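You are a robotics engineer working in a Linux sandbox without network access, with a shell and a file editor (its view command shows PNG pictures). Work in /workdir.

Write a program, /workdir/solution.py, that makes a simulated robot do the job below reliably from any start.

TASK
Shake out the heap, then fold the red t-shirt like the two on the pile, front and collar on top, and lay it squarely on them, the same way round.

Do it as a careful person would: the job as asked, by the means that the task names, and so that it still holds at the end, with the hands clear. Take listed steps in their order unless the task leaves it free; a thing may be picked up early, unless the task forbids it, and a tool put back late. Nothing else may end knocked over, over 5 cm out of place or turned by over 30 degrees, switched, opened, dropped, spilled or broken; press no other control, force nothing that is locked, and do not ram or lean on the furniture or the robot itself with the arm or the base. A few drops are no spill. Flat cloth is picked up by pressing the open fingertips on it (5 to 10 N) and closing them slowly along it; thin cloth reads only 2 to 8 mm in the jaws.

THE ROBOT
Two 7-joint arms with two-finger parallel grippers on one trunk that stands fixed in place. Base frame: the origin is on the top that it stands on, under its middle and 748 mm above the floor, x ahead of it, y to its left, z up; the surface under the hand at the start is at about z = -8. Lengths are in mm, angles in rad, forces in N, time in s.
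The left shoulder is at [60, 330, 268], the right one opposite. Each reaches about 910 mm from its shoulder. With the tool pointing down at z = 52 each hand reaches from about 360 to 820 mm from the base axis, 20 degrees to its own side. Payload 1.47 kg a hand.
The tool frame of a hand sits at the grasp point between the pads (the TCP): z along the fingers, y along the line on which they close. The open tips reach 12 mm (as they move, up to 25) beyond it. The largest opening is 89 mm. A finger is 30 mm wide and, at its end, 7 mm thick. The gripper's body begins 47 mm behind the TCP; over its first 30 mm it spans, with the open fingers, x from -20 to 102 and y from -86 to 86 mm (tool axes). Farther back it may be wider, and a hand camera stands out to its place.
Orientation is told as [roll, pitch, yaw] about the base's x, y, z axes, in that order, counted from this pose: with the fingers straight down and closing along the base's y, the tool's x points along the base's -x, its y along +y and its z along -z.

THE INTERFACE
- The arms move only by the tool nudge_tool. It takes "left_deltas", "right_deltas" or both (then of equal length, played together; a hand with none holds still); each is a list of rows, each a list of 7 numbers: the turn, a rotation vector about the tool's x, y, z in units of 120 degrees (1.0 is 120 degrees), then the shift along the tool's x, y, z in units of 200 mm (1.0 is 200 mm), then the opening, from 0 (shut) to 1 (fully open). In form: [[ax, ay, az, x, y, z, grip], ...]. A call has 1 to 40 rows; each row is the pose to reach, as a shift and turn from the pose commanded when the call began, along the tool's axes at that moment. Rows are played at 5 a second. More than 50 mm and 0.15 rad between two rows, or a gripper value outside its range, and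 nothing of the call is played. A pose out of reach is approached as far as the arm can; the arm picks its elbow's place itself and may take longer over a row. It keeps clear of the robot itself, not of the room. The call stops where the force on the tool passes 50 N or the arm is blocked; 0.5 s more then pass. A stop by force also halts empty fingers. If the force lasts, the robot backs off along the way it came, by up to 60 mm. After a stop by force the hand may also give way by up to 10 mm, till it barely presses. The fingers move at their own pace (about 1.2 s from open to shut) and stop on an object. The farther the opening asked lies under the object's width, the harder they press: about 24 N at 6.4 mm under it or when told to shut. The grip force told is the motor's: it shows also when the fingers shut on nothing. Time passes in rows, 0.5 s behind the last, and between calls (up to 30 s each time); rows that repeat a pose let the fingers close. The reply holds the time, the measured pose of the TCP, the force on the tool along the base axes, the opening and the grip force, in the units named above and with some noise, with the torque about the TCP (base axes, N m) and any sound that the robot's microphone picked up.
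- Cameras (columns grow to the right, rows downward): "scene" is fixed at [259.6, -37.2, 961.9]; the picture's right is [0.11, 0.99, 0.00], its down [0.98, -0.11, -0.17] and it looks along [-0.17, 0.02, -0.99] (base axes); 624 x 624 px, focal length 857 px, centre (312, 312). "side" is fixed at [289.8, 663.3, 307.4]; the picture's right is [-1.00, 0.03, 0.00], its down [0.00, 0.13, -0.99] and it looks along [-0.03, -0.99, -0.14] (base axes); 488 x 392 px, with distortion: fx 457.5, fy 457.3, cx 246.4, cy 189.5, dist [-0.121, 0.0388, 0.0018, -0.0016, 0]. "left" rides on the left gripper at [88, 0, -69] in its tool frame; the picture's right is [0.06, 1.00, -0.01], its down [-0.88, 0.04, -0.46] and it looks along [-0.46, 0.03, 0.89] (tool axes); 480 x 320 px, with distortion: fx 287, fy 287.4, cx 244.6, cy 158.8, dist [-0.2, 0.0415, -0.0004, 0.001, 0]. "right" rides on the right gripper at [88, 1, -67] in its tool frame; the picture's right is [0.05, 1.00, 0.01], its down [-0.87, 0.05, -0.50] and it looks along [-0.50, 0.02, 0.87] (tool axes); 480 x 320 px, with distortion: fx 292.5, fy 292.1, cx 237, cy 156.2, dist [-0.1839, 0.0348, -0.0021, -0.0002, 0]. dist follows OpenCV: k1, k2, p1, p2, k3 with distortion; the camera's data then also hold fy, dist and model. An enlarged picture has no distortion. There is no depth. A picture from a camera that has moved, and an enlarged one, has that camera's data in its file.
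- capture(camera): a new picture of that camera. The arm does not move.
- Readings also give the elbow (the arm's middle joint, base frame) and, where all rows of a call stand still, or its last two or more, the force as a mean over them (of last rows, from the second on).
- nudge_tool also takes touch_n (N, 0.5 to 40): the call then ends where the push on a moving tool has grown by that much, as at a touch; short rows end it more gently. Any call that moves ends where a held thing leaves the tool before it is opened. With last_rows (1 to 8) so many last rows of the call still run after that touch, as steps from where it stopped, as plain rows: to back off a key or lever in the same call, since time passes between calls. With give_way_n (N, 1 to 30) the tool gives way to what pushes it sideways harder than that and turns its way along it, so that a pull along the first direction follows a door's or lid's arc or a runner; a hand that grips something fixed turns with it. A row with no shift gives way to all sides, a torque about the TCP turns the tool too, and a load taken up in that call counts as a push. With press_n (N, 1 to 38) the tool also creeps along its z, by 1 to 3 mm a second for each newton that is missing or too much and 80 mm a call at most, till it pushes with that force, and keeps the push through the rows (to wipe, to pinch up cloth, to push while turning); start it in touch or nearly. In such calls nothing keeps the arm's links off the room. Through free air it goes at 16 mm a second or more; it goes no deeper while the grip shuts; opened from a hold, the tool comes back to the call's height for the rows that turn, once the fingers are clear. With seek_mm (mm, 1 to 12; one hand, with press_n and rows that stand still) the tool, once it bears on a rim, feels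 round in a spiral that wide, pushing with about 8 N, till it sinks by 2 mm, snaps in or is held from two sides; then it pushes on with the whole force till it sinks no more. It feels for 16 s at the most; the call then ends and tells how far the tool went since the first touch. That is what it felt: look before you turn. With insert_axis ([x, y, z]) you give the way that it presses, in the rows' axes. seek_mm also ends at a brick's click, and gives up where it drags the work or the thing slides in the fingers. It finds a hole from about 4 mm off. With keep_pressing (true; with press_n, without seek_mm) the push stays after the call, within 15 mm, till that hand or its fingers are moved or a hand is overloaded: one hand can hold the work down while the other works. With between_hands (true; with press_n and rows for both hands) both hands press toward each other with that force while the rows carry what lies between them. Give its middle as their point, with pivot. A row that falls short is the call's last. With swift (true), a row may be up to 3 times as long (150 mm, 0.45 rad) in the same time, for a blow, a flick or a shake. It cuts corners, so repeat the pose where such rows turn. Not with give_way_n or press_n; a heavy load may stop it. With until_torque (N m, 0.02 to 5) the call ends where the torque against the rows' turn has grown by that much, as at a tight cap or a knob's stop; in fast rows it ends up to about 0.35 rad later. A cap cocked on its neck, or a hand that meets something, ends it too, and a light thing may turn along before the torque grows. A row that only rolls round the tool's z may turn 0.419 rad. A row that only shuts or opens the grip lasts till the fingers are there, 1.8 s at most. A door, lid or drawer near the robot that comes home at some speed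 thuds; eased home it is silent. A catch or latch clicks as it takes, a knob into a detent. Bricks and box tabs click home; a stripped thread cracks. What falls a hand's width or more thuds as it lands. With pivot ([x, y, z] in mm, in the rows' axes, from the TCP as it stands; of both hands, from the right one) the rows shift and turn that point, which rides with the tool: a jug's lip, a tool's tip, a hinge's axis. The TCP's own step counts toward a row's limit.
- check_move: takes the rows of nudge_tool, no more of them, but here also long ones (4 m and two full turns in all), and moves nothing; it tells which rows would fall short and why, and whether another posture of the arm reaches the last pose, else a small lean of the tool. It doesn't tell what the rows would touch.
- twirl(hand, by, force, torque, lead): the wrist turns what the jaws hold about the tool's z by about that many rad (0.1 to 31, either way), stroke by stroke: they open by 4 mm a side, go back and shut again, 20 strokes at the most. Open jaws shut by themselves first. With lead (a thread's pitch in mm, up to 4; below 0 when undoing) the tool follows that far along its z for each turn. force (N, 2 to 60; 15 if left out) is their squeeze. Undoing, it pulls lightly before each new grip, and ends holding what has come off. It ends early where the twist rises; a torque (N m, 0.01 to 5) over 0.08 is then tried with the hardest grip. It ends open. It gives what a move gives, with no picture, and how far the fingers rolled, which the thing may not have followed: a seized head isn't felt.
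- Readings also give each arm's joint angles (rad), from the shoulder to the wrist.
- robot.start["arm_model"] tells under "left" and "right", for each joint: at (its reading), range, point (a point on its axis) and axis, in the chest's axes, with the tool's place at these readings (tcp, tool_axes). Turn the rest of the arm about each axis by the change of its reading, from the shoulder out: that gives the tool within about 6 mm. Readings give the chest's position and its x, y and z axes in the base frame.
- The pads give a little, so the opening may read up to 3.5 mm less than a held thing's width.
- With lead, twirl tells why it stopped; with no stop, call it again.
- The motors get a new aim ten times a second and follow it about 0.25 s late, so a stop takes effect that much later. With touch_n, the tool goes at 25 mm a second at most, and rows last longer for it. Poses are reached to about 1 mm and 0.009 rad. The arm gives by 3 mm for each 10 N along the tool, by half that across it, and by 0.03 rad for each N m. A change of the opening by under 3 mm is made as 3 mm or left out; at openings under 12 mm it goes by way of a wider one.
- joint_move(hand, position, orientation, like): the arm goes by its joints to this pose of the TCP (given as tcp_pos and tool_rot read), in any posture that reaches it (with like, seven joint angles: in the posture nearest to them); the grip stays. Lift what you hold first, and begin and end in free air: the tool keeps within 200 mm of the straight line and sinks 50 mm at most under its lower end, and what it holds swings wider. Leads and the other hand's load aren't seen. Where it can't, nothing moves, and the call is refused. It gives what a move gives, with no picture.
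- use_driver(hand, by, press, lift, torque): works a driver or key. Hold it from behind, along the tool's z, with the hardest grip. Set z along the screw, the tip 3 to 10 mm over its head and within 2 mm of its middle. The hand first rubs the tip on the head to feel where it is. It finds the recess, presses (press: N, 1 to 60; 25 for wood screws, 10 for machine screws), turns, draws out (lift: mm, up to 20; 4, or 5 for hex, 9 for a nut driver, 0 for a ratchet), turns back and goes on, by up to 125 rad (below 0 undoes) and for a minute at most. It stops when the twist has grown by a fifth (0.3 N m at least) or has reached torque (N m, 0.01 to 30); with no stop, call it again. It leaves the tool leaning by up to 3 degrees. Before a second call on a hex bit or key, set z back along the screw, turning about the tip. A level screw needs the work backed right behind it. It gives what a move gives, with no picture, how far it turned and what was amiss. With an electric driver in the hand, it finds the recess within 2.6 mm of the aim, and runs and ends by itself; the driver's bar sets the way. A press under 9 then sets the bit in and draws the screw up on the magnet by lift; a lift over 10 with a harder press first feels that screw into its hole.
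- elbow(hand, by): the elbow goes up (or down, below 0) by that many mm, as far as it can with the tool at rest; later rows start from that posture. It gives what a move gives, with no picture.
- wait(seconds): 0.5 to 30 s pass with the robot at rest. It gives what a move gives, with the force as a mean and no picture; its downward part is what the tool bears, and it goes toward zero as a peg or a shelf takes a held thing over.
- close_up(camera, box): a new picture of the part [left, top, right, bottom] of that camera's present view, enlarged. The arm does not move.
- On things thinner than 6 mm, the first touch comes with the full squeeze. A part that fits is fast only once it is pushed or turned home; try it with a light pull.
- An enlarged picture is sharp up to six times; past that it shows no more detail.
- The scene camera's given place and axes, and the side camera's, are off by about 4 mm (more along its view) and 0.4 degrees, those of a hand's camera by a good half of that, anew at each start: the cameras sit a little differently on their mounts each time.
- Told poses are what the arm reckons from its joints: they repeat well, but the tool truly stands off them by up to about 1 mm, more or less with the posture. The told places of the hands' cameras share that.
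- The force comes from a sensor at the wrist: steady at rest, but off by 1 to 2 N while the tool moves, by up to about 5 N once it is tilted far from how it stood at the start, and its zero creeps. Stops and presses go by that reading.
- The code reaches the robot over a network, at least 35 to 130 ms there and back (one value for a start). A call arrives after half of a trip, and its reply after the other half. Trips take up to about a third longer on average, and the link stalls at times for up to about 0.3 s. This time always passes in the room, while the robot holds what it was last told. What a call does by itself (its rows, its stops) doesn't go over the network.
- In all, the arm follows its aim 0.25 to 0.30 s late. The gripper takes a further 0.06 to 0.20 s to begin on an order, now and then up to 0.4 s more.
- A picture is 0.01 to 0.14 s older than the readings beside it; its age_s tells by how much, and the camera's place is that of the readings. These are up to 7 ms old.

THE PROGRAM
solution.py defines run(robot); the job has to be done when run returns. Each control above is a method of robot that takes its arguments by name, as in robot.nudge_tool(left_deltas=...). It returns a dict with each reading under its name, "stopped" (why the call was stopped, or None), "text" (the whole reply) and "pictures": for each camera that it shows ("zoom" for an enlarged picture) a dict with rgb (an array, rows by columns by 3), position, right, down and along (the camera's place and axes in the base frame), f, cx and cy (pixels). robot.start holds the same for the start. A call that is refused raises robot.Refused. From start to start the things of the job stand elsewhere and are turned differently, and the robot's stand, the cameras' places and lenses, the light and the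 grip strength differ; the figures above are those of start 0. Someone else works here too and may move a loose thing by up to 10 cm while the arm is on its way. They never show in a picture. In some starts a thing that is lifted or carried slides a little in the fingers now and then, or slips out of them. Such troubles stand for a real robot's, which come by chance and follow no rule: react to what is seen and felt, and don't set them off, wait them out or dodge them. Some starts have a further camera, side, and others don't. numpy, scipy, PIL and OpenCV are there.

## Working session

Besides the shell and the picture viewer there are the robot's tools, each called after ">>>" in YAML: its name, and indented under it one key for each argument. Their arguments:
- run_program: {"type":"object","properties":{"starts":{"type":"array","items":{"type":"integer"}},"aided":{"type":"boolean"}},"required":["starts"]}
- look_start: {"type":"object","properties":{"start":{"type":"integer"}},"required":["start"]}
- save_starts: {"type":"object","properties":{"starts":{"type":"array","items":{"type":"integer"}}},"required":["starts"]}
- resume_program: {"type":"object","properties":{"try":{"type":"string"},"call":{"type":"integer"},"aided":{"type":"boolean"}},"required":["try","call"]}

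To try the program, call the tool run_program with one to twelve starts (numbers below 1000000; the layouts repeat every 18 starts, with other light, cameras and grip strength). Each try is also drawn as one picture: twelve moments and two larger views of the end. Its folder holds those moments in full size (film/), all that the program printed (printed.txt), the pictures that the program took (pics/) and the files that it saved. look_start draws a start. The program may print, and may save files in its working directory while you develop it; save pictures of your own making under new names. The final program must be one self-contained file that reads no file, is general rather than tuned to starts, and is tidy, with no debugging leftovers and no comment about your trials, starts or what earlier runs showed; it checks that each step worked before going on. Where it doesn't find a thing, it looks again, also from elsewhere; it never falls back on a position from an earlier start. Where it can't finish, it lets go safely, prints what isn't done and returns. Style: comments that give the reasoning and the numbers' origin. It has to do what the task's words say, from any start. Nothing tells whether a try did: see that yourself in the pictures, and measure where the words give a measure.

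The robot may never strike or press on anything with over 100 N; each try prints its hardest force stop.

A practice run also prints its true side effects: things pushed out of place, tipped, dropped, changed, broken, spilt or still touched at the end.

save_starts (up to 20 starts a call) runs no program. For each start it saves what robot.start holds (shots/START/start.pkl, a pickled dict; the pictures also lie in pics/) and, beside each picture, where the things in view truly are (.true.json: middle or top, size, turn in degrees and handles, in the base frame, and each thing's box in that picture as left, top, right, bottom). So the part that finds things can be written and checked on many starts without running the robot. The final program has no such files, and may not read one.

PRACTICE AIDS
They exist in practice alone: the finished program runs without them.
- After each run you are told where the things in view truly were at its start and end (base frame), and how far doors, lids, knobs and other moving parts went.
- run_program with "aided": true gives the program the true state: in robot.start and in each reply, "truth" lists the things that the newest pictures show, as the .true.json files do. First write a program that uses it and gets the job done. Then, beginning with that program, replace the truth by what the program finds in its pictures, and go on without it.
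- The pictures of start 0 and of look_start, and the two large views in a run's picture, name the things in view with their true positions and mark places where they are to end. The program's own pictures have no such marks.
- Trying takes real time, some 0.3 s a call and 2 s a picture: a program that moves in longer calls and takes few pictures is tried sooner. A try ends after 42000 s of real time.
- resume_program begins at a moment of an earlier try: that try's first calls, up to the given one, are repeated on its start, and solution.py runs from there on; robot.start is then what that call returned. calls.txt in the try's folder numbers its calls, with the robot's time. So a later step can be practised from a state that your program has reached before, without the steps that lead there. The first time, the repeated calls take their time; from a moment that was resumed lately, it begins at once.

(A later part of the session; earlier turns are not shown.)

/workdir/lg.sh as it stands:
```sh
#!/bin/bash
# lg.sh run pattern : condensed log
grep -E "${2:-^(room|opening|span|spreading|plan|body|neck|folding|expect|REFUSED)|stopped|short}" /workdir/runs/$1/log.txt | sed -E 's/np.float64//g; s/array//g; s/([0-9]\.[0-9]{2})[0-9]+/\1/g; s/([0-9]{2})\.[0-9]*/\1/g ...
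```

>>> run_program:
  starts: [612,613,614,616,617,619,620,624,626,627,628,629]

```text
start 612: the program ran to its end; ended at 371 s after 176 calls; force stops 0; side effects: none; picture: runs/033_start612/film.png
truly, at the start (base frame, mm): red t-shirt middle [292.0, -71.0, 24.0], its own corners (two of the hem, then the upper outer ends) [[213.0, -69.0, -6.0], [286.0, -67.0, -6.0], [333.0, -174.0, -7.0], [244.0, 10.0, -7.0]], the middle of its top edge [374.0, -101.0, -3.0], 21% lying open; red banana plug middle [291.0, -321.0, -2.0], turned -57.0 degrees; red banana plug middle [386.0, -384.0, -2.0], turned -71.0 degrees; red patch lead middle [261.0, -406.0, -5.0]; folded yellow t-shirt middle [295.0, 369.0, 22.0]; blue banana plug middle [309.0, -474.0, -2.0], turned -50.0 degrees; folded blue t-shirt middle [293.0, 377.0, 2.0]
truly, at the end (base frame, mm): red t-shirt middle [284.0, 350.0, 34.0], its own corners (two of the hem, then the upper outer ends) [[283.0, 470.0, 35.0], [359.0, 409.0, 34.0], [338.0, 334.0, 32.0], [265.0, 376.0, 35.0]], the middle of its top edge [348.0, 445.0, 34.0], 27% lying open; door bolt middle [540.0, 702.0, 472.0], slid to 0.0 (shut 0.0, open 40.0); folded yellow t-shirt middle [295.0, 368.0, 16.0]; folded blue t-shirt middle [293.0, 377.0, 0.0]; red patch lead middle [261.0, -406.0, -5.0]; red banana plug middle [291.0, -321.0, -2.0], turned -57.0 degrees
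truly, parts that move: door bolt slides from 0 (shut) to 40 (open) mm: 0 at the start, 0 to 0 on the way, 0 at the end
edges [-5. 14.  7.  8.] size 180 226 turn -1.0 over 6 rough 10.1 True
The red shirt lies folded on the pile.

start 613: the program ran to its end; ended at 318 s after 167 calls; force stops 0; side effects: none; picture: runs/033_start613/film.png
truly, at the start (base frame, mm): red t-shirt middle [157.0, 69.0, 32.0], its own corners (two of the hem, then the upper outer ends) [[237.0, 67.0, 1.0], [164.0, 65.0, 1.0], [116.0, 171.0, 1.0], [206.0, -13.0, 1.0]], the middle of its top edge [76.0, 98.0, 5.0], 21% lying open; folded yellow t-shirt middle [368.0, -347.0, 30.0]; folded blue t-shirt middle [363.0, -354.0, 10.0]; red patch lead middle [259.0, 418.0, 3.0]; red banana plug middle [192.0, 395.0, 6.0], turned 136.0 degrees; blue patch lead middle [331.0, 503.0, 2.0]; blue banana plug middle [229.0, 478.0, 6.0], turned 87.0 degrees
truly, at the end (base frame, mm): red t-shirt middle [377.0, -345.0, 41.0], its own corners (two of the hem, then the upper outer ends) [[285.0, -385.0, 40.0], [286.0, -309.0, 36.0], [338.0, -282.0, 42.0], [350.0, -383.0, 35.0]], the middle of its top edge [266.0, -360.0, 42.0], 25% lying open; folded yellow t-shirt middle [370.0, -347.0, 23.0]; folded blue t-shirt middle [363.0, -354.0, 7.0]; blue banana plug middle [238.0, 518.0, 6.0], turned 88.0 degrees; blue banana plug middle [229.0, 478.0, 6.0], turned 87.0 degrees; red patch lead middle [259.0, 418.0, 3.0]; blue patch lead middle [331.0, 503.0, 2.0]; red banana plug middle [192.0, 395.0, 6.0], turned 136.0 degrees; red banana plug middle [150.0, 412.0, 6.0], turned 101.0 degrees
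edges [ 7. -1. -3. -3.] size 170 218 turn 1.0 over 5 rough 6.9 True
The red shirt lies folded on the pile.

start 614: the program ran to its end; ended at 360 s after 178 calls; force stops 0; side effects: none; picture: runs/033_start614/film.png
truly, at the start (base frame, mm): red t-shirt middle [357.0, 120.0, 24.0], its own corners (two of the hem, then the upper outer ends) [[278.0, 116.0, -7.0], [351.0, 123.0, -7.0], [406.0, 20.0, -7.0], [303.0, 197.0, -7.0]], the middle of its top edge [441.0, 96.0, -3.0], 20% lying open; folded yellow t-shirt middle [318.0, 461.0, 22.0]; folded blue t-shirt middle [322.0, 468.0, 2.0]; red banana plug middle [415.0, -272.0, -2.0], turned -101.0 degrees; red banana plug middle [344.0, -275.0, -2.0], turned -22.0 degrees; red patch lead middle [299.0, -292.0, -6.0]; blue banana plug middle [344.0, -372.0, -2.0], turned -93.0 degrees
truly, at the end (base frame, mm): red t-shirt middle [297.0, 463.0, 33.0], its own corners (two of the hem, then the upper outer ends) [[395.0, 505.0, 33.0], [384.0, 450.0, 27.0], [327.0, 419.0, 33.0], [323.0, 502.0, 33.0]], the middle of its top edge [401.0, 462.0, 31.0], 24% lying open; folded yellow t-shirt middle [317.0, 461.0, 15.0]; folded blue t-shirt middle [322.0, 468.0, -1.0]; blue patch lead middle [244.0, -396.0, -5.0]; blue banana plug middle [341.0, -430.0, -2.0], turned -93.0 degrees; blue banana plug middle [344.0, -372.0, -2.0], turned -93.0 degrees
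truly, parts that move: door bolt slides from 0 (shut) to 40 (open) mm: 0 at the start, 0 to 0 on the way, 0 at the end
edges [-5. 16.  3. -7.] size 169 222 turn -3.0 over 7 rough 7.1 True
The red shirt lies folded on the pile.

start 616: the program ran to its end; ended at 477 s after 208 calls; force stops 0; side effects: none; picture: runs/033_start616/film.png
truly, at the start (base frame, mm): red t-shirt middle [355.0, -35.0, 22.0], its own corners (two of the hem, then the upper outer ends) [[285.0, -72.0, -8.0], [347.0, -35.0, -8.0], [441.0, -104.0, -8.0], [272.0, 12.0, -8.0]], the middle of its top edge [440.0, -20.0, -4.0], 20% lying open; folded yellow t-shirt middle [354.0, 171.0, 20.0]; folded blue t-shirt middle [358.0, 178.0, 0.0]; red banana plug middle [334.0, -396.0, -4.0], turned -42.0 degrees; red banana plug middle [357.0, -442.0, -4.0], turned -24.0 degrees; red patch lead middle [275.0, -485.0, -7.0]; blue banana plug middle [382.0, -532.0, -4.0], turned -89.0 degrees
truly, at the end (base frame, mm): red t-shirt middle [332.0, 176.0, 32.0], its own corners (two of the hem, then the upper outer ends) [[429.0, 237.0, 41.0], [441.0, 98.0, 40.0], [376.0, 139.0, 31.0], [353.0, 237.0, 31.0]], the middle of its top edge [436.0, 214.0, 38.0], 28% lying open; folded yellow t-shirt middle [353.0, 172.0, 13.0]; folded blue t-shirt middle [359.0, 178.0, -2.0]; red patch lead middle [275.0, -485.0, -7.0]; blue patch lead middle [284.0, -564.0, -7.0]; red banana plug middle [357.0, -442.0, -4.0], turned -24.0 degrees; red banana plug middle [334.0, -396.0, -4.0], turned -42.0 degrees
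edges [ 1. 11. 22. 10.] size 191 232 turn -2.0 over 6 rough 13.4 True
The red shirt lies folded on the pile.

start 617: the program ran to its end; ended at 339 s after 181 calls; force stops 0; side effects: none; picture: runs/033_start617/film.png
truly, at the start (base frame, mm): red t-shirt middle [367.0, 34.0, 31.0], its own corners (two of the hem, then the upper outer ends) [[289.0, 52.0, 1.0], [361.0, 39.0, 1.0], [385.0, -75.0, 0.0], [336.0, 123.0, 0.0]], the middle of its top edge [440.0, -12.0, 5.0], 21% lying open; red banana plug middle [352.0, -314.0, 5.0], turned -99.0 degrees; folded yellow t-shirt middle [419.0, 327.0, 29.0]; folded blue t-shirt middle [427.0, 329.0, 9.0]; red banana plug middle [302.0, -393.0, 5.0], turned -100.0 degrees; red patch lead middle [234.0, -328.0, 2.0]; blue banana plug middle [330.0, -478.0, 5.0], turned -96.0 degrees; blue banana plug middle [324.0, -536.0, 5.0], turned -96.0 degrees; blue patch lead middle [228.0, -497.0, 2.0]
truly, at the end (base frame, mm): red t-shirt middle [411.0, 335.0, 42.0], its own corners (two of the hem, then the upper outer ends) [[534.0, 323.0, 50.0], [442.0, 225.0, 36.0], [370.0, 287.0, 49.0], [418.0, 325.0, 32.0]], the middle of its top edge [503.0, 281.0, 45.0], 27% lying open; folded yellow t-shirt middle [418.0, 327.0, 23.0]; blue patch lead middle [228.0, -497.0, 2.0]; folded blue t-shirt middle [427.0, 329.0, 7.0]; blue banana plug middle [324.0, -536.0, 5.0], turned -96.0 degrees; blue banana plug middle [330.0, -478.0, 5.0], turned -96.0 degrees; red banana plug middle [302.0, -393.0, 5.0], turned -100.0 degrees; red patch lead middle [234.0, -328.0, 2.0]
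edges [-1.  0. 12.  8.] size 187 218 turn 0.0 over 7 rough 9.3 True
The red shirt lies folded on the pile.

start 619: the program ran to its end; ended at 363 s after 167 calls; force stops 0; side effects: none; picture: runs/033_start619/film.png
truly, at the start (base frame, mm): red t-shirt middle [328.0, -42.0, 29.0], its own corners (two of the hem, then the upper outer ends) [[251.0, -61.0, -1.0], [321.0, -40.0, -1.0], [394.0, -131.0, -2.0], [260.0, 24.0, -2.0]], the middle of its top edge [415.0, -50.0, 2.0], 20% lying open; folded yellow t-shirt middle [294.0, 311.0, 27.0]; folded blue t-shirt middle [299.0, 318.0, 7.0]; red banana plug middle [389.0, -391.0, 3.0], turned -101.0 degrees; red banana plug middle [356.0, -409.0, 3.0], turned -77.0 degrees; red patch lead middle [277.0, -391.0, 0.0]; blue banana plug middle [405.0, -465.0, 3.0], turned -75.0 degrees; blue banana plug middle [413.0, -526.0, 3.0], turned -112.0 degrees; blue patch lead middle [315.0, -512.0, 0.0]
truly, at the end (base frame, mm): red t-shirt middle [269.0, 314.0, 39.0], its own corners (two of the hem, then the upper outer ends) [[378.0, 346.0, 41.0], [374.0, 291.0, 38.0], [283.0, 249.0, 38.0], [284.0, 345.0, 35.0]], the middle of its top edge [375.0, 324.0, 39.0], 25% lying open; folded yellow t-shirt middle [293.0, 312.0, 21.0]; folded blue t-shirt middle [299.0, 318.0, 5.0]; blue patch lead middle [315.0, -512.0, 0.0]; red patch lead middle [277.0, -391.0, 0.0]; red banana plug middle [356.0, -409.0, 3.0], turned -77.0 degrees; red banana plug middle [389.0, -391.0, 3.0], turned -101.0 degrees
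edges [-15.  14.   6.  -6.] size 177 214 turn 0.0 over 5 rough 6.2 True
The red shirt lies folded on the pile.

start 620: the program ran to its end; ended at 346 s after 190 calls; force stops 0; side effects: none; picture: runs/033_start620/film.png
truly, at the start (base frame, mm): red t-shirt middle [196.0, 151.0, 24.0], its own corners (two of the hem, then the upper outer ends) [[275.0, 144.0, -6.0], [203.0, 147.0, -6.0], [161.0, 256.0, -7.0], [240.0, 67.0, -7.0]], the middle of its top edge [117.0, 185.0, -3.0], 21% lying open; red patch lead middle [234.0, 505.0, -5.0]; blue patch lead middle [221.0, 651.0, -5.0]; red banana plug middle [177.0, 461.0, -2.0], turned 87.0 degrees; blue banana plug middle [169.0, 585.0, -2.0], turned 115.0 degrees; red banana plug middle [115.0, 490.0, -2.0], turned 111.0 degrees; folded yellow t-shirt middle [286.0, -213.0, 22.0]; blue banana plug middle [115.0, 604.0, -2.0], turned 134.0 degrees
truly, at the end (base frame, mm): red t-shirt middle [316.0, -221.0, 35.0], its own corners (two of the hem, then the upper outer ends) [[203.0, -242.0, 40.0], [233.0, -171.0, 30.0], [300.0, -155.0, 34.0], [281.0, -255.0, 29.0]], the middle of its top edge [203.0, -233.0, 40.0], 25% lying open; folded yellow t-shirt middle [288.0, -215.0, 16.0]; red patch lead middle [234.0, 505.0, -5.0]; red banana plug middle [177.0, 461.0, -2.0], turned 87.0 degrees; folded blue t-shirt middle [280.0, -219.0, 0.0]; blue banana plug middle [169.0, 585.0, -2.0], turned 115.0 degrees; red banana plug middle [115.0, 490.0, -2.0], turned 111.0 degrees; blue patch lead middle [221.0, 651.0, -5.0]; blue banana plug middle [115.0, 604.0, -2.0], turned 134.0 degrees
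truly, parts that move: door bolt slides from 0 (shut) to 40 (open) mm: 0 at the start, 0 to 0 on the way, 0 at the end
edges [-7. 17.  9. -1.] size 176 226 turn 6.0 over 6 rough 6.5 True
The red shirt lies folded on the pile.

start 624: the program ran to its end; ended at 315 s after 169 calls; force stops 0; side effects: none; picture: runs/033_start624/film.png
truly, at the start (base frame, mm): red t-shirt middle [386.0, -13.0, 25.0], its own corners (two of the hem, then the upper outer ends) [[308.0, -27.0, -6.0], [379.0, -10.0, -6.0], [447.0, -105.0, -6.0], [323.0, 57.0, -6.0]], the middle of its top edge [472.0, -26.0, -2.0], 21% lying open; red banana plug middle [460.0, -278.0, -1.0], turned -84.0 degrees; folded yellow t-shirt middle [376.0, 313.0, 23.0]; red banana plug middle [471.0, -330.0, -1.0], turned -75.0 degrees; red patch lead middle [369.0, -322.0, -4.0]; folded blue t-shirt middle [376.0, 321.0, 3.0]; blue banana plug middle [467.0, -447.0, -1.0], turned -114.0 degrees; blue patch lead middle [371.0, -445.0, -4.0]; blue banana plug middle [464.0, -497.0, -1.0], turned -102.0 degrees
truly, at the end (base frame, mm): red t-shirt middle [367.0, 319.0, 35.0], its own corners (two of the hem, then the upper outer ends) [[433.0, 419.0, 47.0], [474.0, 362.0, 33.0], [418.0, 290.0, 31.0], [365.0, 365.0, 31.0]], the middle of its top edge [435.0, 381.0, 46.0], 25% lying open; folded yellow t-shirt middle [373.0, 310.0, 16.0]; folded blue t-shirt middle [376.0, 321.0, 0.0]; blue patch lead middle [371.0, -445.0, -4.0]
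truly, parts that move: door bolt slides from 0 (shut) to 40 (open) mm: 0 at the start, 0 to 0 on the way, 0 at the end
edges [ 3. -4. 17. -9.] size 180 216 turn 2.0 over 2 rough 5.6 True
The red shirt lies folded on the pile.

start 626: the program ran to its end; ended at 393 s after 194 calls; force stops 0; side effects: none; picture: runs/033_start626/film.png
truly, at the start (base frame, mm): red t-shirt middle [337.0, 6.0, 22.0], its own corners (two of the hem, then the upper outer ends) [[259.0, -6.0, -8.0], [330.0, 9.0, -8.0], [395.0, -89.0, -8.0], [276.0, 78.0, -8.0]], the middle of its top edge [423.0, -10.0, -4.0], 21% lying open; folded yellow t-shirt middle [317.0, 232.0, 20.0]; folded blue t-shirt middle [317.0, 240.0, 0.0]; red banana plug middle [322.0, -315.0, -4.0], turned -82.0 degrees; red banana plug middle [304.0, -403.0, -4.0], turned -90.0 degrees; blue banana plug middle [284.0, -491.0, -4.0], turned -97.0 degrees; red patch lead middle [215.0, -359.0, -7.0]; blue banana plug middle [277.0, -549.0, -4.0], turned -97.0 degrees; wiring chart middle [535.0, -719.0, 123.0], turned -97.0 degrees; blue patch lead middle [182.0, -509.0, -7.0]
truly, at the end (base frame, mm): red t-shirt middle [295.0, 221.0, 32.0], its own corners (two of the hem, then the upper outer ends) [[346.0, 335.0, 39.0], [388.0, 276.0, 35.0], [344.0, 205.0, 27.0], [265.0, 254.0, 34.0]], the middle of its top edge [372.0, 291.0, 34.0], 25% lying open; folded yellow t-shirt middle [316.0, 232.0, 14.0]; blue banana plug middle [284.0, -491.0, -4.0], turned -97.0 degrees; blue banana plug middle [277.0, -549.0, -4.0], turned -97.0 degrees; folded blue t-shirt middle [317.0, 240.0, -2.0]; blue patch lead middle [182.0, -509.0, -7.0]; red banana plug middle [304.0, -403.0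, -4.0], turned -90.0 degrees; red patch lead middle [215.0, -359.0, -7.0]
edges [-10.  11.   3.  -6.] size 169 212 turn 2.0 over 4 rough 4.6 True
The red shirt lies folded on the pile.

start 627: the program ran to its end; ended at 365 s after 172 calls; force stops 0; side effects: none; picture: runs/033_start627/film.png
truly, at the start (base frame, mm): red t-shirt middle [275.0, -99.0, 30.0], its own corners (two of the hem, then the upper outer ends) [[196.0, -91.0, -1.0], [269.0, -94.0, -1.0], [309.0, -204.0, -1.0], [232.0, -14.0, -1.0]], the middle of its top edge [354.0, -133.0, 3.0], 21% lying open; red banana plug middle [302.0, -404.0, 3.0], turned -59.0 degrees; red banana plug middle [291.0, -511.0, 4.0], turned -73.0 degrees; red patch lead middle [203.0, -473.0, 0.0]; blue banana plug middle [293.0, -533.0, 3.0], turned -83.0 degrees; folded yellow t-shirt middle [341.0, 303.0, 28.0]
truly, at the end (base frame, mm): red t-shirt middle [329.0, 305.0, 41.0], its own corners (two of the hem, then the upper outer ends) [[425.0, 339.0, 42.0], [429.0, 293.0, 45.0], [325.0, 322.0, 39.0], [361.0, 286.0, 40.0]], the middle of its top edge [441.0, 310.0, 39.0], 25% lying open; folded yellow t-shirt middle [340.0, 304.0, 22.0]; folded blue t-shirt middle [346.0, 310.0, 6.0]; red patch lead middle [203.0, -473.0, 0.0]; blue patch lead middle [182.0, -571.0, 0.0]; red banana plug middle [302.0, -404.0, 3.0], turned -59.0 degrees
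truly, parts that move: door bolt slides from 0 (shut) to 40 (open) mm: 0 at the start, 0 to 0 on the way, 0 at the end
edges [ 9.  4.  3. -9.] size 167 224 turn 2.0 over 3 rough 6.5 True
The red shirt lies folded on the pile.

start 628: the program ran to its end; ended at 965 s after 309 calls; force stops 0; side effects: none; picture: runs/033_start628/film.png
truly, at the start (base frame, mm): red t-shirt middle [324.0, -171.0, 32.0], its own corners (two of the hem, then the upper outer ends) [[245.0, -174.0, 1.0], [318.0, -167.0, 1.0], [372.0, -271.0, 1.0], [271.0, -93.0, 1.0]], the middle of its top edge [408.0, -195.0, 5.0], 20% lying open; red banana plug middle [366.0, -421.0, 6.0], turned -103.0 degrees; red banana plug middle [326.0, -496.0, 6.0], turned -97.0 degrees; red patch lead middle [251.0, -442.0, 3.0]; blue patch lead middle [277.0, -577.0, 3.0]; blue banana plug middle [382.0, -620.0, 6.0], turned -131.0 degrees; blue banana plug middle [333.0, -612.0, 6.0], turned -69.0 degrees; folded yellow t-shirt middle [382.0, 202.0, 30.0]; folded blue t-shirt middle [386.0, 210.0, 10.0]
truly, at the end (base frame, mm): red t-shirt middle [376.0, -169.0, 4.0], its own corners (two of the hem, then the upper outer ends) [[249.0, 75.0, 12.0], [561.0, 31.0, 2.0], [519.0, -306.0, 1.0], [201.0, -254.0, 1.0]], the middle of its top edge [346.0, -364.0, 2.0], 94% lying open; folded yellow t-shirt middle [381.0, 203.0, 30.0]; folded blue t-shirt middle [386.0, 211.0, 10.0]
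truly, parts that move: door bolt slides from 0 (shut) to 40 (open) mm: 0 at the start, 0 to 0 on the way, 0 at the end
The job is not done: the shirt would not lie flat.

start 629: the program ran to its end; ended at 428 s after 206 calls; force stops 0; side effects: none; picture: runs/033_start629/film.png
truly, at the start (base frame, mm): red t-shirt middle [269.0, -62.0, 24.0], its own corners (two of the hem, then the upper outer ends) [[190.0, -56.0, -7.0], [263.0, -58.0, -7.0], [305.0, -167.0, -7.0], [225.0, 21.0, -7.0]], the middle of its top edge [350.0, -96.0, -3.0], 21% lying open; red banana plug middle [352.0, -381.0, -2.0], turned -56.0 degrees; red banana plug middle [300.0, -354.0, -2.0], turned -80.0 degrees; folded yellow t-shirt middle [341.0, 252.0, 22.0]; folded blue t-shirt middle [349.0, 249.0, 2.0]; red patch lead middle [242.0, -414.0, -5.0]; blue banana plug middle [300.0, -481.0, -2.0], turned -70.0 degrees; blue banana plug middle [304.0, -545.0, -2.0], turned -52.0 degrees
truly, at the end (base frame, mm): red t-shirt middle [332.0, 272.0, 34.0], its own corners (two of the hem, then the upper outer ends) [[423.0, 198.0, 35.0], [362.0, 180.0, 36.0], [305.0, 258.0, 31.0], [363.0, 294.0, 36.0]], the middle of its top edge [393.0, 178.0, 33.0], 24% lying open; folded yellow t-shirt middle [333.0, 248.0, 16.0]; folded blue t-shirt middle [347.0, 248.0, 0.0]; blue banana plug middle [300.0, -481.0, -2.0], turned -70.0 degrees; blue patch lead middle [210.0, -543.0, -5.0]; blue banana plug middle [304.0, -545.0, -2.0], turned -52.0 degrees; red patch lead middle [242.0, -414.0, -5.0]; red banana plug middle [300.0, -354.0, -2.0], turned -80.0 degrees; red banana plug middle [352.0, -381.0, -2.0], turned -56.0 degrees
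edges [-3. 18. 19.  8.] size 166 212 turn 13.0 over 6 rough 6.9 True
The red shirt lies folded on the pile.
```

```bash
cd /workdir; export OMP_NUM_THREADS=1; python3 fin.py '033_*' 300 4 final; ./lg.sh 033_start628 '^(room|goal|spreading|folding|body|tips|neck)' 200
```

```text
room 0.16 695 pile [374 201] 17 178 219 35
body None False False
tips [[ 372,-250],[ 272,-105]]
body [471,-76],[-0.97,-0.24],322,268,3.56,-39,[269,268,268,269,267,265,266,265,264,265,264,264,291] False False
goal 143 [418,56],[-0.17,-0.98],0
neckline 0.27
body [423 ,52],[-0.18,-0.98],324,440,2.05,13,[338,389,401,410,422,440,427,429,437,418,404,387,365] True False
folding cost 446 0
goal 145 [418,56],[-0.17,-0.98],0
neckline 0.20
body [418,55],[-0.13,-0.99],324,439,2.15,6.0,[373,390,401,412,424,434,428,431,434,419,404,386,364] True False
folding cost 1032 0
goal 143 [418,56],[-0.17,-0.98],0
neckline 0.20
body [418,56],[-0.15,-0.99],323,439,2.29,9.0,[371,390,399,410,422,435,427,429,435,418,404,388,367] True False
folding cost 920 0
goal 144 [418,56],[-0.17,-0.98],0
neckline 0.21
body [416,54],[-0.16,-0.99],322,440,2.11,9.0,[373,390,399,410,422,436,427,429,436,419,405,388,368] True False
folding cost 1228 0
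goal 143 [418,56],[-0.17,-0.98],0
neckline 0.19
body [417,55],[-0.16,-0.99],322,439,1.87,8.0,[372,389,400,411,422,434,426,429,434,419,404,387,368] True False
folding cost 997 0
goal 144 [418,56],[-0.17,-0.98],0
neckline 0.23
body [415,53],[-0.17,-0.99],320,437,2.95,8.0,[372,386,397,409,421,433,425,428,434,417,404,387,368] True False
folding cost 1202 0
tips [[ 524,-311],[ 197,-281]]
body [ 546,-102],[-0.98,-0.18],318,425,3.44,-32,[327,367,366,371,381,394,408,425,409,397,391,383,321] False False
goal 142 [418,56],[-0.17,-0.98],0
neckline 0.22
body [420,56],[-0.2 ,-0.98],319,438,3.92,-1.0,[369,383,395,410,425,429,423,429,426,411,397,386,371] True False
folding cost 348 0
goal 146 [418,56],[-0.17,-0.98],0
neckline 0.21
body [423,55],[-0.19,-0.98],323,441,2.67,4.0,[368,389,401,414,428,436,429,432,433,418,401,390,373] True False
folding cost 486 0
goal 145 [418,56],[-0.17,-0.98],0
neckline 0.21
body [416,54],[-0.18,-0.98],325,439,2.22,4.0,[369,386,397,411,425,432,426,430,430,415,400,388,370] True False
folding cost 917 0
goal 144 [418,56],[-0.17,-0.98],0
neckline 0.20
body [413,49],[-0.16,-0.99],324,435,3.10,3.0,[368,382,394,407,421,428,421,425,426,412,396,384,366] True False
folding cost 1178 0
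goal 143 [418,56],[-0.17,-0.98],0
```

View /workdir/tmp/a.png

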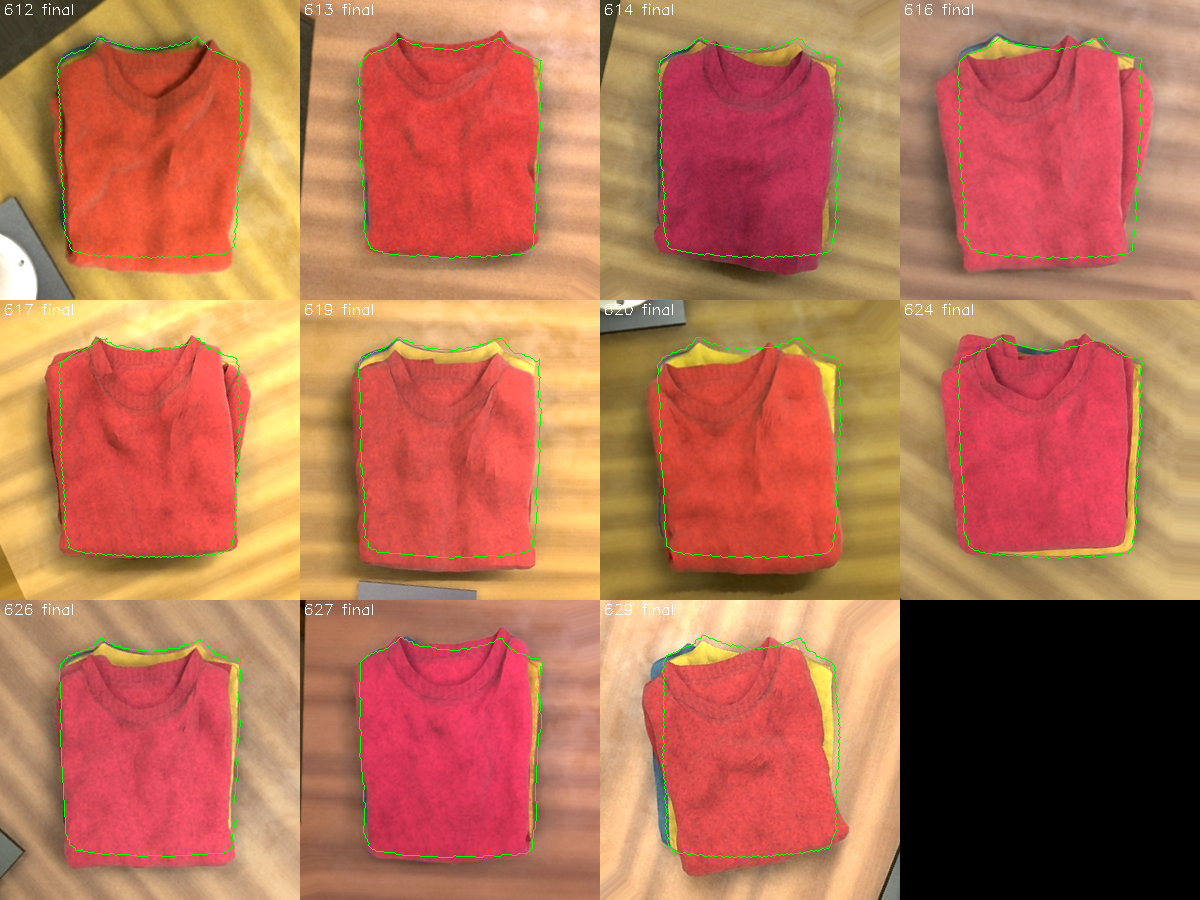

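```bash
cd /workdir && export OMP_NUM_THREADS=1; for r in 629 616 620 617; do echo == $r; ./lg.sh 033_start$r '^(goal|spreading|folding|expect|carry|packet slide|stacking|collar|   sides|tuck|slid|pile drift)|check.*short' 150; done; for d in runs/03[013]_*; do echo -n "${d#runs/} "; grep -h '^edges' $d/printed.txt | tail -1 | cut -c1-60 | tr '\n' ' '; grep '^stacking' $d/log.txt 2>/dev/null | tail -1 | sed -E 's/np.float64//g; s/([0-9])\.[0-9]+/\1/g; s/[()]//g'; done 2>/dev/null | grep edges; cat hv.py; python3 fin.py '033_start629,033_start616,033_start620' 300 4 strip,packet,fintuck,final
```

```text
== 629
stacking 25 60,-60,0,0,40
goal 122 [574 ,-32],[-0.98,-0.17],0
folding cost 102 0
expect 318 435 got [571 -30 ] [-0.98 -0.2 ] 323 438 3.24 39
expect 246 435 got [580 -70] [-0.98 -0.2 ] 242 437 3.49 27
expect 173 435 got [574 -38] [-0.98 -0.18] 171 436 4.58 3.43
stacking 27 59,-59,0,0,40
expect 171 220 got [336 -77] [-0.98 -0.19] 173 223 2.92 3.0
carry 38
pile drift [ 0. -0.]
pile drift [-0. 0.]
 sides [-10,-26]
collar error -18
 sides [8.0,-44]
collar error -18
 sides [28,-27]
collar error 0
== 616
stacking 17 61,-61,0,0,40
goal 187 [ 615,-217],[-0.98,0.17],0
folding cost 529 0
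goal 189 [ 615,-217],[-0.98,0.17],0
folding cost 331 0
goal 190 [ 615,-217],[-0.98,0.17],0
folding cost 133 0
expect 321 437 got [ 615 -217] [-0.98 0.19] 322 437 3.86 65
expect 247 437 got [ 624 -180] [-0.99 0.17] 250 434 2.44 60
expect 174 437 got [ 616 -217] [-0.99 0.17] 172 436 2.83 4.68
stacking 17 61,-61,0,0,40
expect 175 219 got [ 386 -178] [-0.99 0.11] 186 221 6.89 6.63
carry 23
pile drift [ 0. -0.]
pile drift [0. 0.]
 sides [9.0,-2.0]
collar error 4
== 620
stacking 9.72 61,-61,0,0,40
goal 144 [220,-10],[0.5 ,0.87],0
folding cost 103 0
expect 321 439 got [216 -7.77] [0.48 0.88] 317 433 2.80 50
expect 248 439 got [242 -29] [0.44 0.9 ] 250 433 3.45 54
expect 174 439 got [207 -11] [0.42 0.91] 175 437 6.21 18
tuck 310 1 104 85 4
expect 174 439 got [207 -9.21] [0.43 0.9 ] 172 437 5.07 4.97
stacking 8.98 61,-61,0,0,40
expect 174 219 got [328 197] [0.37 0.93] 176 216 3.16 2.71
carry 33
pile drift [-0. -0.]
pile drift [-0. -0.]
 sides [12,7.0]
collar error 10
 sides [8.0,-2.0]
collar error 3
== 617
stacking 11 60,-60,0,0,40
goal 73 [575,-37],[-0.98,0.17],0
folding cost 69 0
expect 317 437 got [574 -37] [-0.99 0.15] 318 436 3.94 53
expect 245 437 got [579 -0.18] [-0.99 0.14] 253 433 3.23 49
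expect 172 437 got [574 -40] [-0.99 0.15] 175 436 2.28 2.76
stacking 11 60,-60,0,0,40
expect 173 219 got [317 -21] [-0.96 0.29] 181 233 2.43 2.22
carry 20
pile drift [ 0. -0.]
pile drift [ 0. -0.]
 sides [-2.0,-16]
collar error -9
 sides [9.0,-17]
collar error -4
030_start486 edges [23. -9.  6.  1.] size 174 228 turn -0.0 over 9 rough  stacking 38 60, -60, 0, 0, 40
030_start487 edges [ 8.  4. -5. -8.] size 166 226 turn 1.0 over 3 rough 5 stacking 7 61, -61, 0, 0, 40
030_start488 edges [16. 21. -0. -4.] size 171 242 turn 1.0 over 8 rough 7 stacking 26 57, -57, 0, 0, 30
030_start492 edges [19.  7.  9. -5.] size 171 236 turn 5.0 over 11 rough  stacking 26 61, -61, 0, 0, 30
030_start495 edges [ 6. 16. 13.  7.] size 175 240 turn 4.0 over 18 rough  stacking 39 59, -59, 0, 0, 20
030_start497 edges [  0.   7. -11. -10.] size 152 224 turn -2.0 over 5 ro stacking 23 59, -59, 0, 0, 40
030_start499 edges [14. -5. 10. -7.] size 165 214 turn 7.0 over 6 rough 5 stacking 20 61, -61, 0, 0, 40
030_start515 edges [ 0.  8. 10. -2.] size 176 226 turn 1.0 over 9 rough 8 stacking 24 60, -60, 0, 0, 40
030_start517 edges [16.  1.  7. -5.] size 170 224 turn 4.0 over 8 rough 7 stacking 21 61, -61, 0, 0, 40
030_start532 edges [19. -9.  9. -6.] size 176 222 turn 3.0 over 7 rough 6 stacking 26 61, -61, 0, 0, 40
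031_start510 edges [5. 9. 8. 6.] size 174 220 turn 3.0 over 4 rough 9.6 T stacking 26 60, -60, 0, 0, 30
031_start513 edges [ 9. 12.  9.  3.] size 186 232 turn 1.0 over 8 rough 1 stacking 38 61, -61, 0, 0, 20
031_start528 edges [ 5. 10. 21. -2.] size 174 224 turn 7.0 over 6 rough 1 stacking 25 60, -60, 0, 0, 40
031_start531 edges [ 8.  8. 17. -6.] size 180 230 turn 1.0 over 5 rough 1 stacking 38 61, -61, 0, 0, 20
031_start533 edges [-9. 11. -2.  1.] size 167 222 turn -5.0 over 5 rough  stacking 23 59, -59, 0, 0, 40
031_start535 edges [13. -9.  8.  7.] size 183 216 turn 2.0 over 3 rough 8 stacking 21 61, -61, 0, 0, 40
031_start550 edges [ 7. 11.  7. -5.] size 178 228 turn -1.0 over 7 rough  stacking 27 61, -61, 0, 0, 40
031_start551 edges [ -4.  19.  14. -10.] size 171 218 turn 5.0 over 6 rou stacking 23 60, -60, 0, 0, 40
031_start568 edges [13.  1. -5.  2.] size 176 230 turn 2.0 over 5 rough 7 stacking 26 61, -61, 0, 0, 40
031_start569 edges [-4.  3. 14. -6.] size 178 216 turn 3.0 over 4 rough 7 stacking 23 61, -61, 0, 0, 40
031_start586 edges [ 5. 16. -6. -6.] size 163 232 turn -2.0 over 4 rough  stacking 26 61, -61, 0, 0, 40
033_start612 edges [-5. 14.  7.  8.] size 180 226 turn -1.0 over 6 rough  stacking 39 61, -61, 0, 0, 40
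033_start613 edges [ 7. -1. -3. -3.] size 170 218 turn 1.0 over 5 rough 6 stacking 7 61, -61, 0, 0, 40
033_start614 edges [-5. 16.  3. -7.] size 169 222 turn -3.0 over 7 rough  stacking 25 60, -60, 0, 0, 40
033_start616 edges [ 1. 11. 22. 10.] size 191 232 turn -2.0 over 6 rough  stacking 17 61, -61, 0, 0, 40
033_start617 edges [-1.  0. 12.  8.] size 187 218 turn 0.0 over 7 rough 9 stacking 11 60, -60, 0, 0, 40
033_start619 edges [-15.  14.   6.  -6.] size 177 214 turn 0.0 over 5 rou stacking 36 61, -61, 0, 0, 30
033_start620 edges [-7. 17.  9. -1.] size 176 226 turn 6.0 over 6 rough 6 stacking 8 61, -61, 0, 0, 40
033_start624 edges [ 3. -4. 17. -9.] size 180 216 turn 2.0 over 2 rough 5 stacking 18 61, -61, 0, 0, 40
033_start626 edges [-10.  11.   3.  -6.] size 169 212 turn 2.0 over 4 rou stacking 28 60, -60, 0, 0, 40
033_start627 edges [ 9.  4.  3. -9.] size 167 224 turn 2.0 over 3 rough 6 stacking 20 60, -60, 0, 0, 40
033_start629 edges [-3. 18. 19.  8.] size 166 212 turn 13.0 over 6 rough  stacking 27 59, -59, 0, 0, 40
# hv.py RUNGLOBS w cols: half-down views, collar up, with the pile's outline
import sys,pickle,glob,cv2,numpy as np
from parts import *; from mont import mont
w=int(sys.argv[2]); ims=[]
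for d in sorted(sum((glob.glob(f'runs/{g}') for g in sys.argv[1].split(',')),[])):
    P=pickle.load(open(d+'/pics.pkl','rb')); t=[l for l in open(d+'/log.txt') if l.startswith('room')][0].replace('[',' ').replace(']',' ').split(); top=float(t[9])
    for p in P:
        if p['who'].startswith('enlarge<pile'): pp=p
        if p['tag'].startswith('half'):
            ray=pp['along']+(240-pp['cx'])/pp['f']*pp['right']+(160-pp['cy'])/pp['f']*pp['down']; mid=(pp['position']+ray*(top-pp['position'][2])/ray[2])[:2]; pile=find_pile(pp,top-8,mid)
            g=Grid(pile.outline.middle+30*pile.up,150,300/(w-1),-pile.up); im=g.view(p,top+14)[0]; im=np.ascontiguousarray(np.clip(im*1.3,0,255).astype(np.uint8)[:,:,::-1])
            cv2.polylines(im,[(((pile.outline.edge-g.origin)@g.axes.T/g.cell)[:,::-1]).round().astype(np.int32)],True,(0,255,0),1)
            cv2.putText(im,d.split('start')[1]+' '+p['tag'],(3,14),0,.5,(255,255,255),1); ims.append(im)
cv2.imwrite('tmp/a.png',mont(ims,int(sys.argv[3])))
```

View /workdir/tmp/a.png

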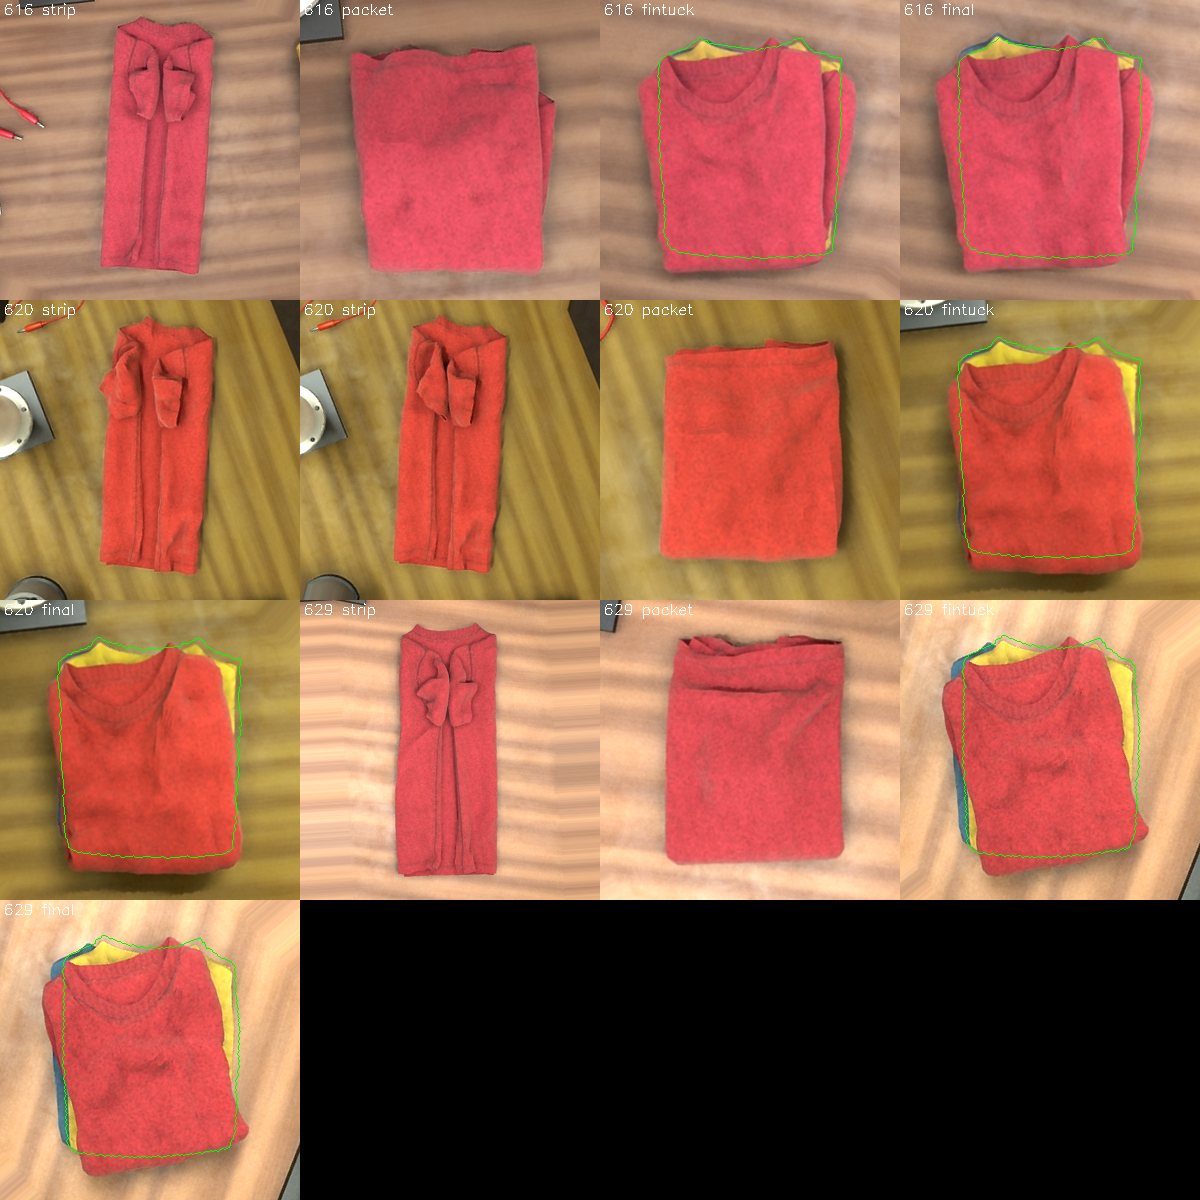

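```bash
cd /workdir && export OMP_NUM_THREADS=1; python3 hv.py '033_start629,033_start617' 200 6; grep -h '   sides' runs/03[013]_*/log.txt | sed -E 's/np.float64//g; s/[() ]//g; s/sides//; s/\.0//g' | tr '\n' ' '; grep -A22 "^expect 174.*got \[ 616" runs/033_start616/log.txt | cut -c1-250 | grep -v route | head -20
```

```text
[-5,-2] [13,-13] [-4,9] [0,11] [-9,-21] [11,-8] [16,3] [2,-7] [-7,33] [-17,17] [-36,-14] [-7,3] [0,6] [-20,-15] [-3,1] [-3,1] [-10,-18] [13,-7] [12,11] [-5,4] [3,-23] [17,-15] [-4,9] [20,36] [-4,11] [-8,-12] [7,-5] [13,16] [-1,11] [7,15] [0,3] [7,15] [-1,-8] [0,12] [-5,31] [-16,14] [14,3] [8,-12] [22,-21] [-17,9] [9,-2] [-2,-16] [9,-17] [-2,13] [12,7] [8,-2] [-3,8] [-1,10] [-21,13] [-10,-26] [8,-44] [28,-27] expect 174.43859649122808 437.0 got [ 616.53 -217.48] [-0.99  0.17] 172.76666666666665 436.5 2.836567057072689 4.689508519809126
plan 38 {'left': [[621.68, -156.06, -7.21, 4.54, 0.08, 0.44, 38.0], [208.93, -83.93, 10.79, 4.54, 0.08, 0.44, 0.0]], 'right': [[596.6, -276.31, -7.21, 1.4, 0.03, 0.15, 38.0], [191.74, -205.55, 10.79, 1.4, 0.3, 0.25, 0.0]]}
[3219s t=364.1] swing<swing_round<reach<approach<pinch<t  | r [ 517 -275  146] F[0.0, 0.1, 0.4] w88.5 el[ 142 -314  554] j7 2.0
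[3221s t=366.7] swing<swing_round<reach<approach<pinch<t  | l [566 -95 148] F[0.2, 0.5, 0.1] w88.8 el[234 214 480] j7 1.7
   check can<approach<pinch<turn_over<fold_hem<pe every row is in reach
[3223s t=369.2] approach<pinch<turn_over<fold_hem<persis  | l [ 624 -145   96] F[0.6, 0.6, 0.5] w38.5 el[286 178 388] j7 1.7 | r [ 598 -272   94] F[0.1, 0.1, 0.5] w37.5 el[ 227 -300  513] j7 2.0
   pic 39 strip_left capture<pinch<turn_over<fold_hem<persist {}
drift [ 0. -0.]
   pic 40 strip_right capture<pinch<turn_over<fold_hem<persist {}
drift [ 0. -0.]
[3234s t=370.5] pinch<turn_over<fold_hem<persist<fold<wo  | l [ 624 -146   39] F[0.5, 0.7, 0.3] w38.5 el[294 172 364] j7 1.7 | r [ 596 -272   37] F[0.1, -0.1, 0.3] w37.5 el[ 250 -295  494] j7 2.0
[3260s t=371.9] pinch<turn_over<fold_hem<persist<fold<wo  | l [ 624 -146   25] F[0.6, 0.7, 0.5] w38.5 el[296 171 356] j7 1.7 | r [ 597 -273   23] F[0.2, 0.2, 0.5] w37.5 el[ 257 -294  488] j7 2.0
[3306s t=374.3] pinch<turn_over<fold_hem<persist<fold<wo  | l [ 610 -147   23] F[1.3, 1.2, 7.0] w3.5 el[290 171 370] j7 1.7 | r [ 584 -271   20] F[1.7, 0.1, 6.0] w3.5 el[ 249 -294  495] j7 2.0
[3422s t=378.7] follow<turn_over<fold_hem<persist<fold<w  | l [209 -72  36] F[0.7, -0.2, 0.9] w3.5 el[101 234 547] j7 1.3 | r [ 196 -198   38] F[0.7, 0.2, 0.2] w3.5 el[  42 -322  565] j7 2.4
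[3477s t=380.7] release<turn_over<fold_hem<persist<fold<  | l [160 -64  91] F[0.8, 0.3, 0.3] w41.5 el[ 58 301 564] j7 1.8 | r [ 154 -191  102] F[0.2, 0.5, 0.1] w42.5 el[   7 -351  560] j7 2.3
[3518s t=382.7] withdraw<release<turn_over<fold_hem<pers  | l [160 -65 186] F[0.7, 0.6, 0.5] w41.5 el[ 16 378 558] j7 2.2 | r [ 234 -191  197] F[0.1, 0.1, 0.4] w42.5 el[  23 -342  563] j7 2.2
[3521s t=384.1] open_wide<look<pile<see_pile<fetch_pile<  | l [160 -70 175] F[0.7, 0.5, 0.4] w88.8 el[ 22 367 561] j7 2.2 | r [ 227 -193  198] F[0.1, 0.1, 0.3] w88.8 el[  16 -346  562] j7 2.3
[3523s t=386.4] swing<swing_round<reach<look<pile<see_pi  | l [324  93 402] F[0.7, -0.9, 0.8] w88.8 el[ 50 341 565] j7 2.2
[3526s t=389.8] swing<swing_round<reach<look<pile<see_pi  | r [ 241 -500  405] F[0.2, 0.0, 0.5] w88.8 el[  -4 -275  553] j7 0.0
```

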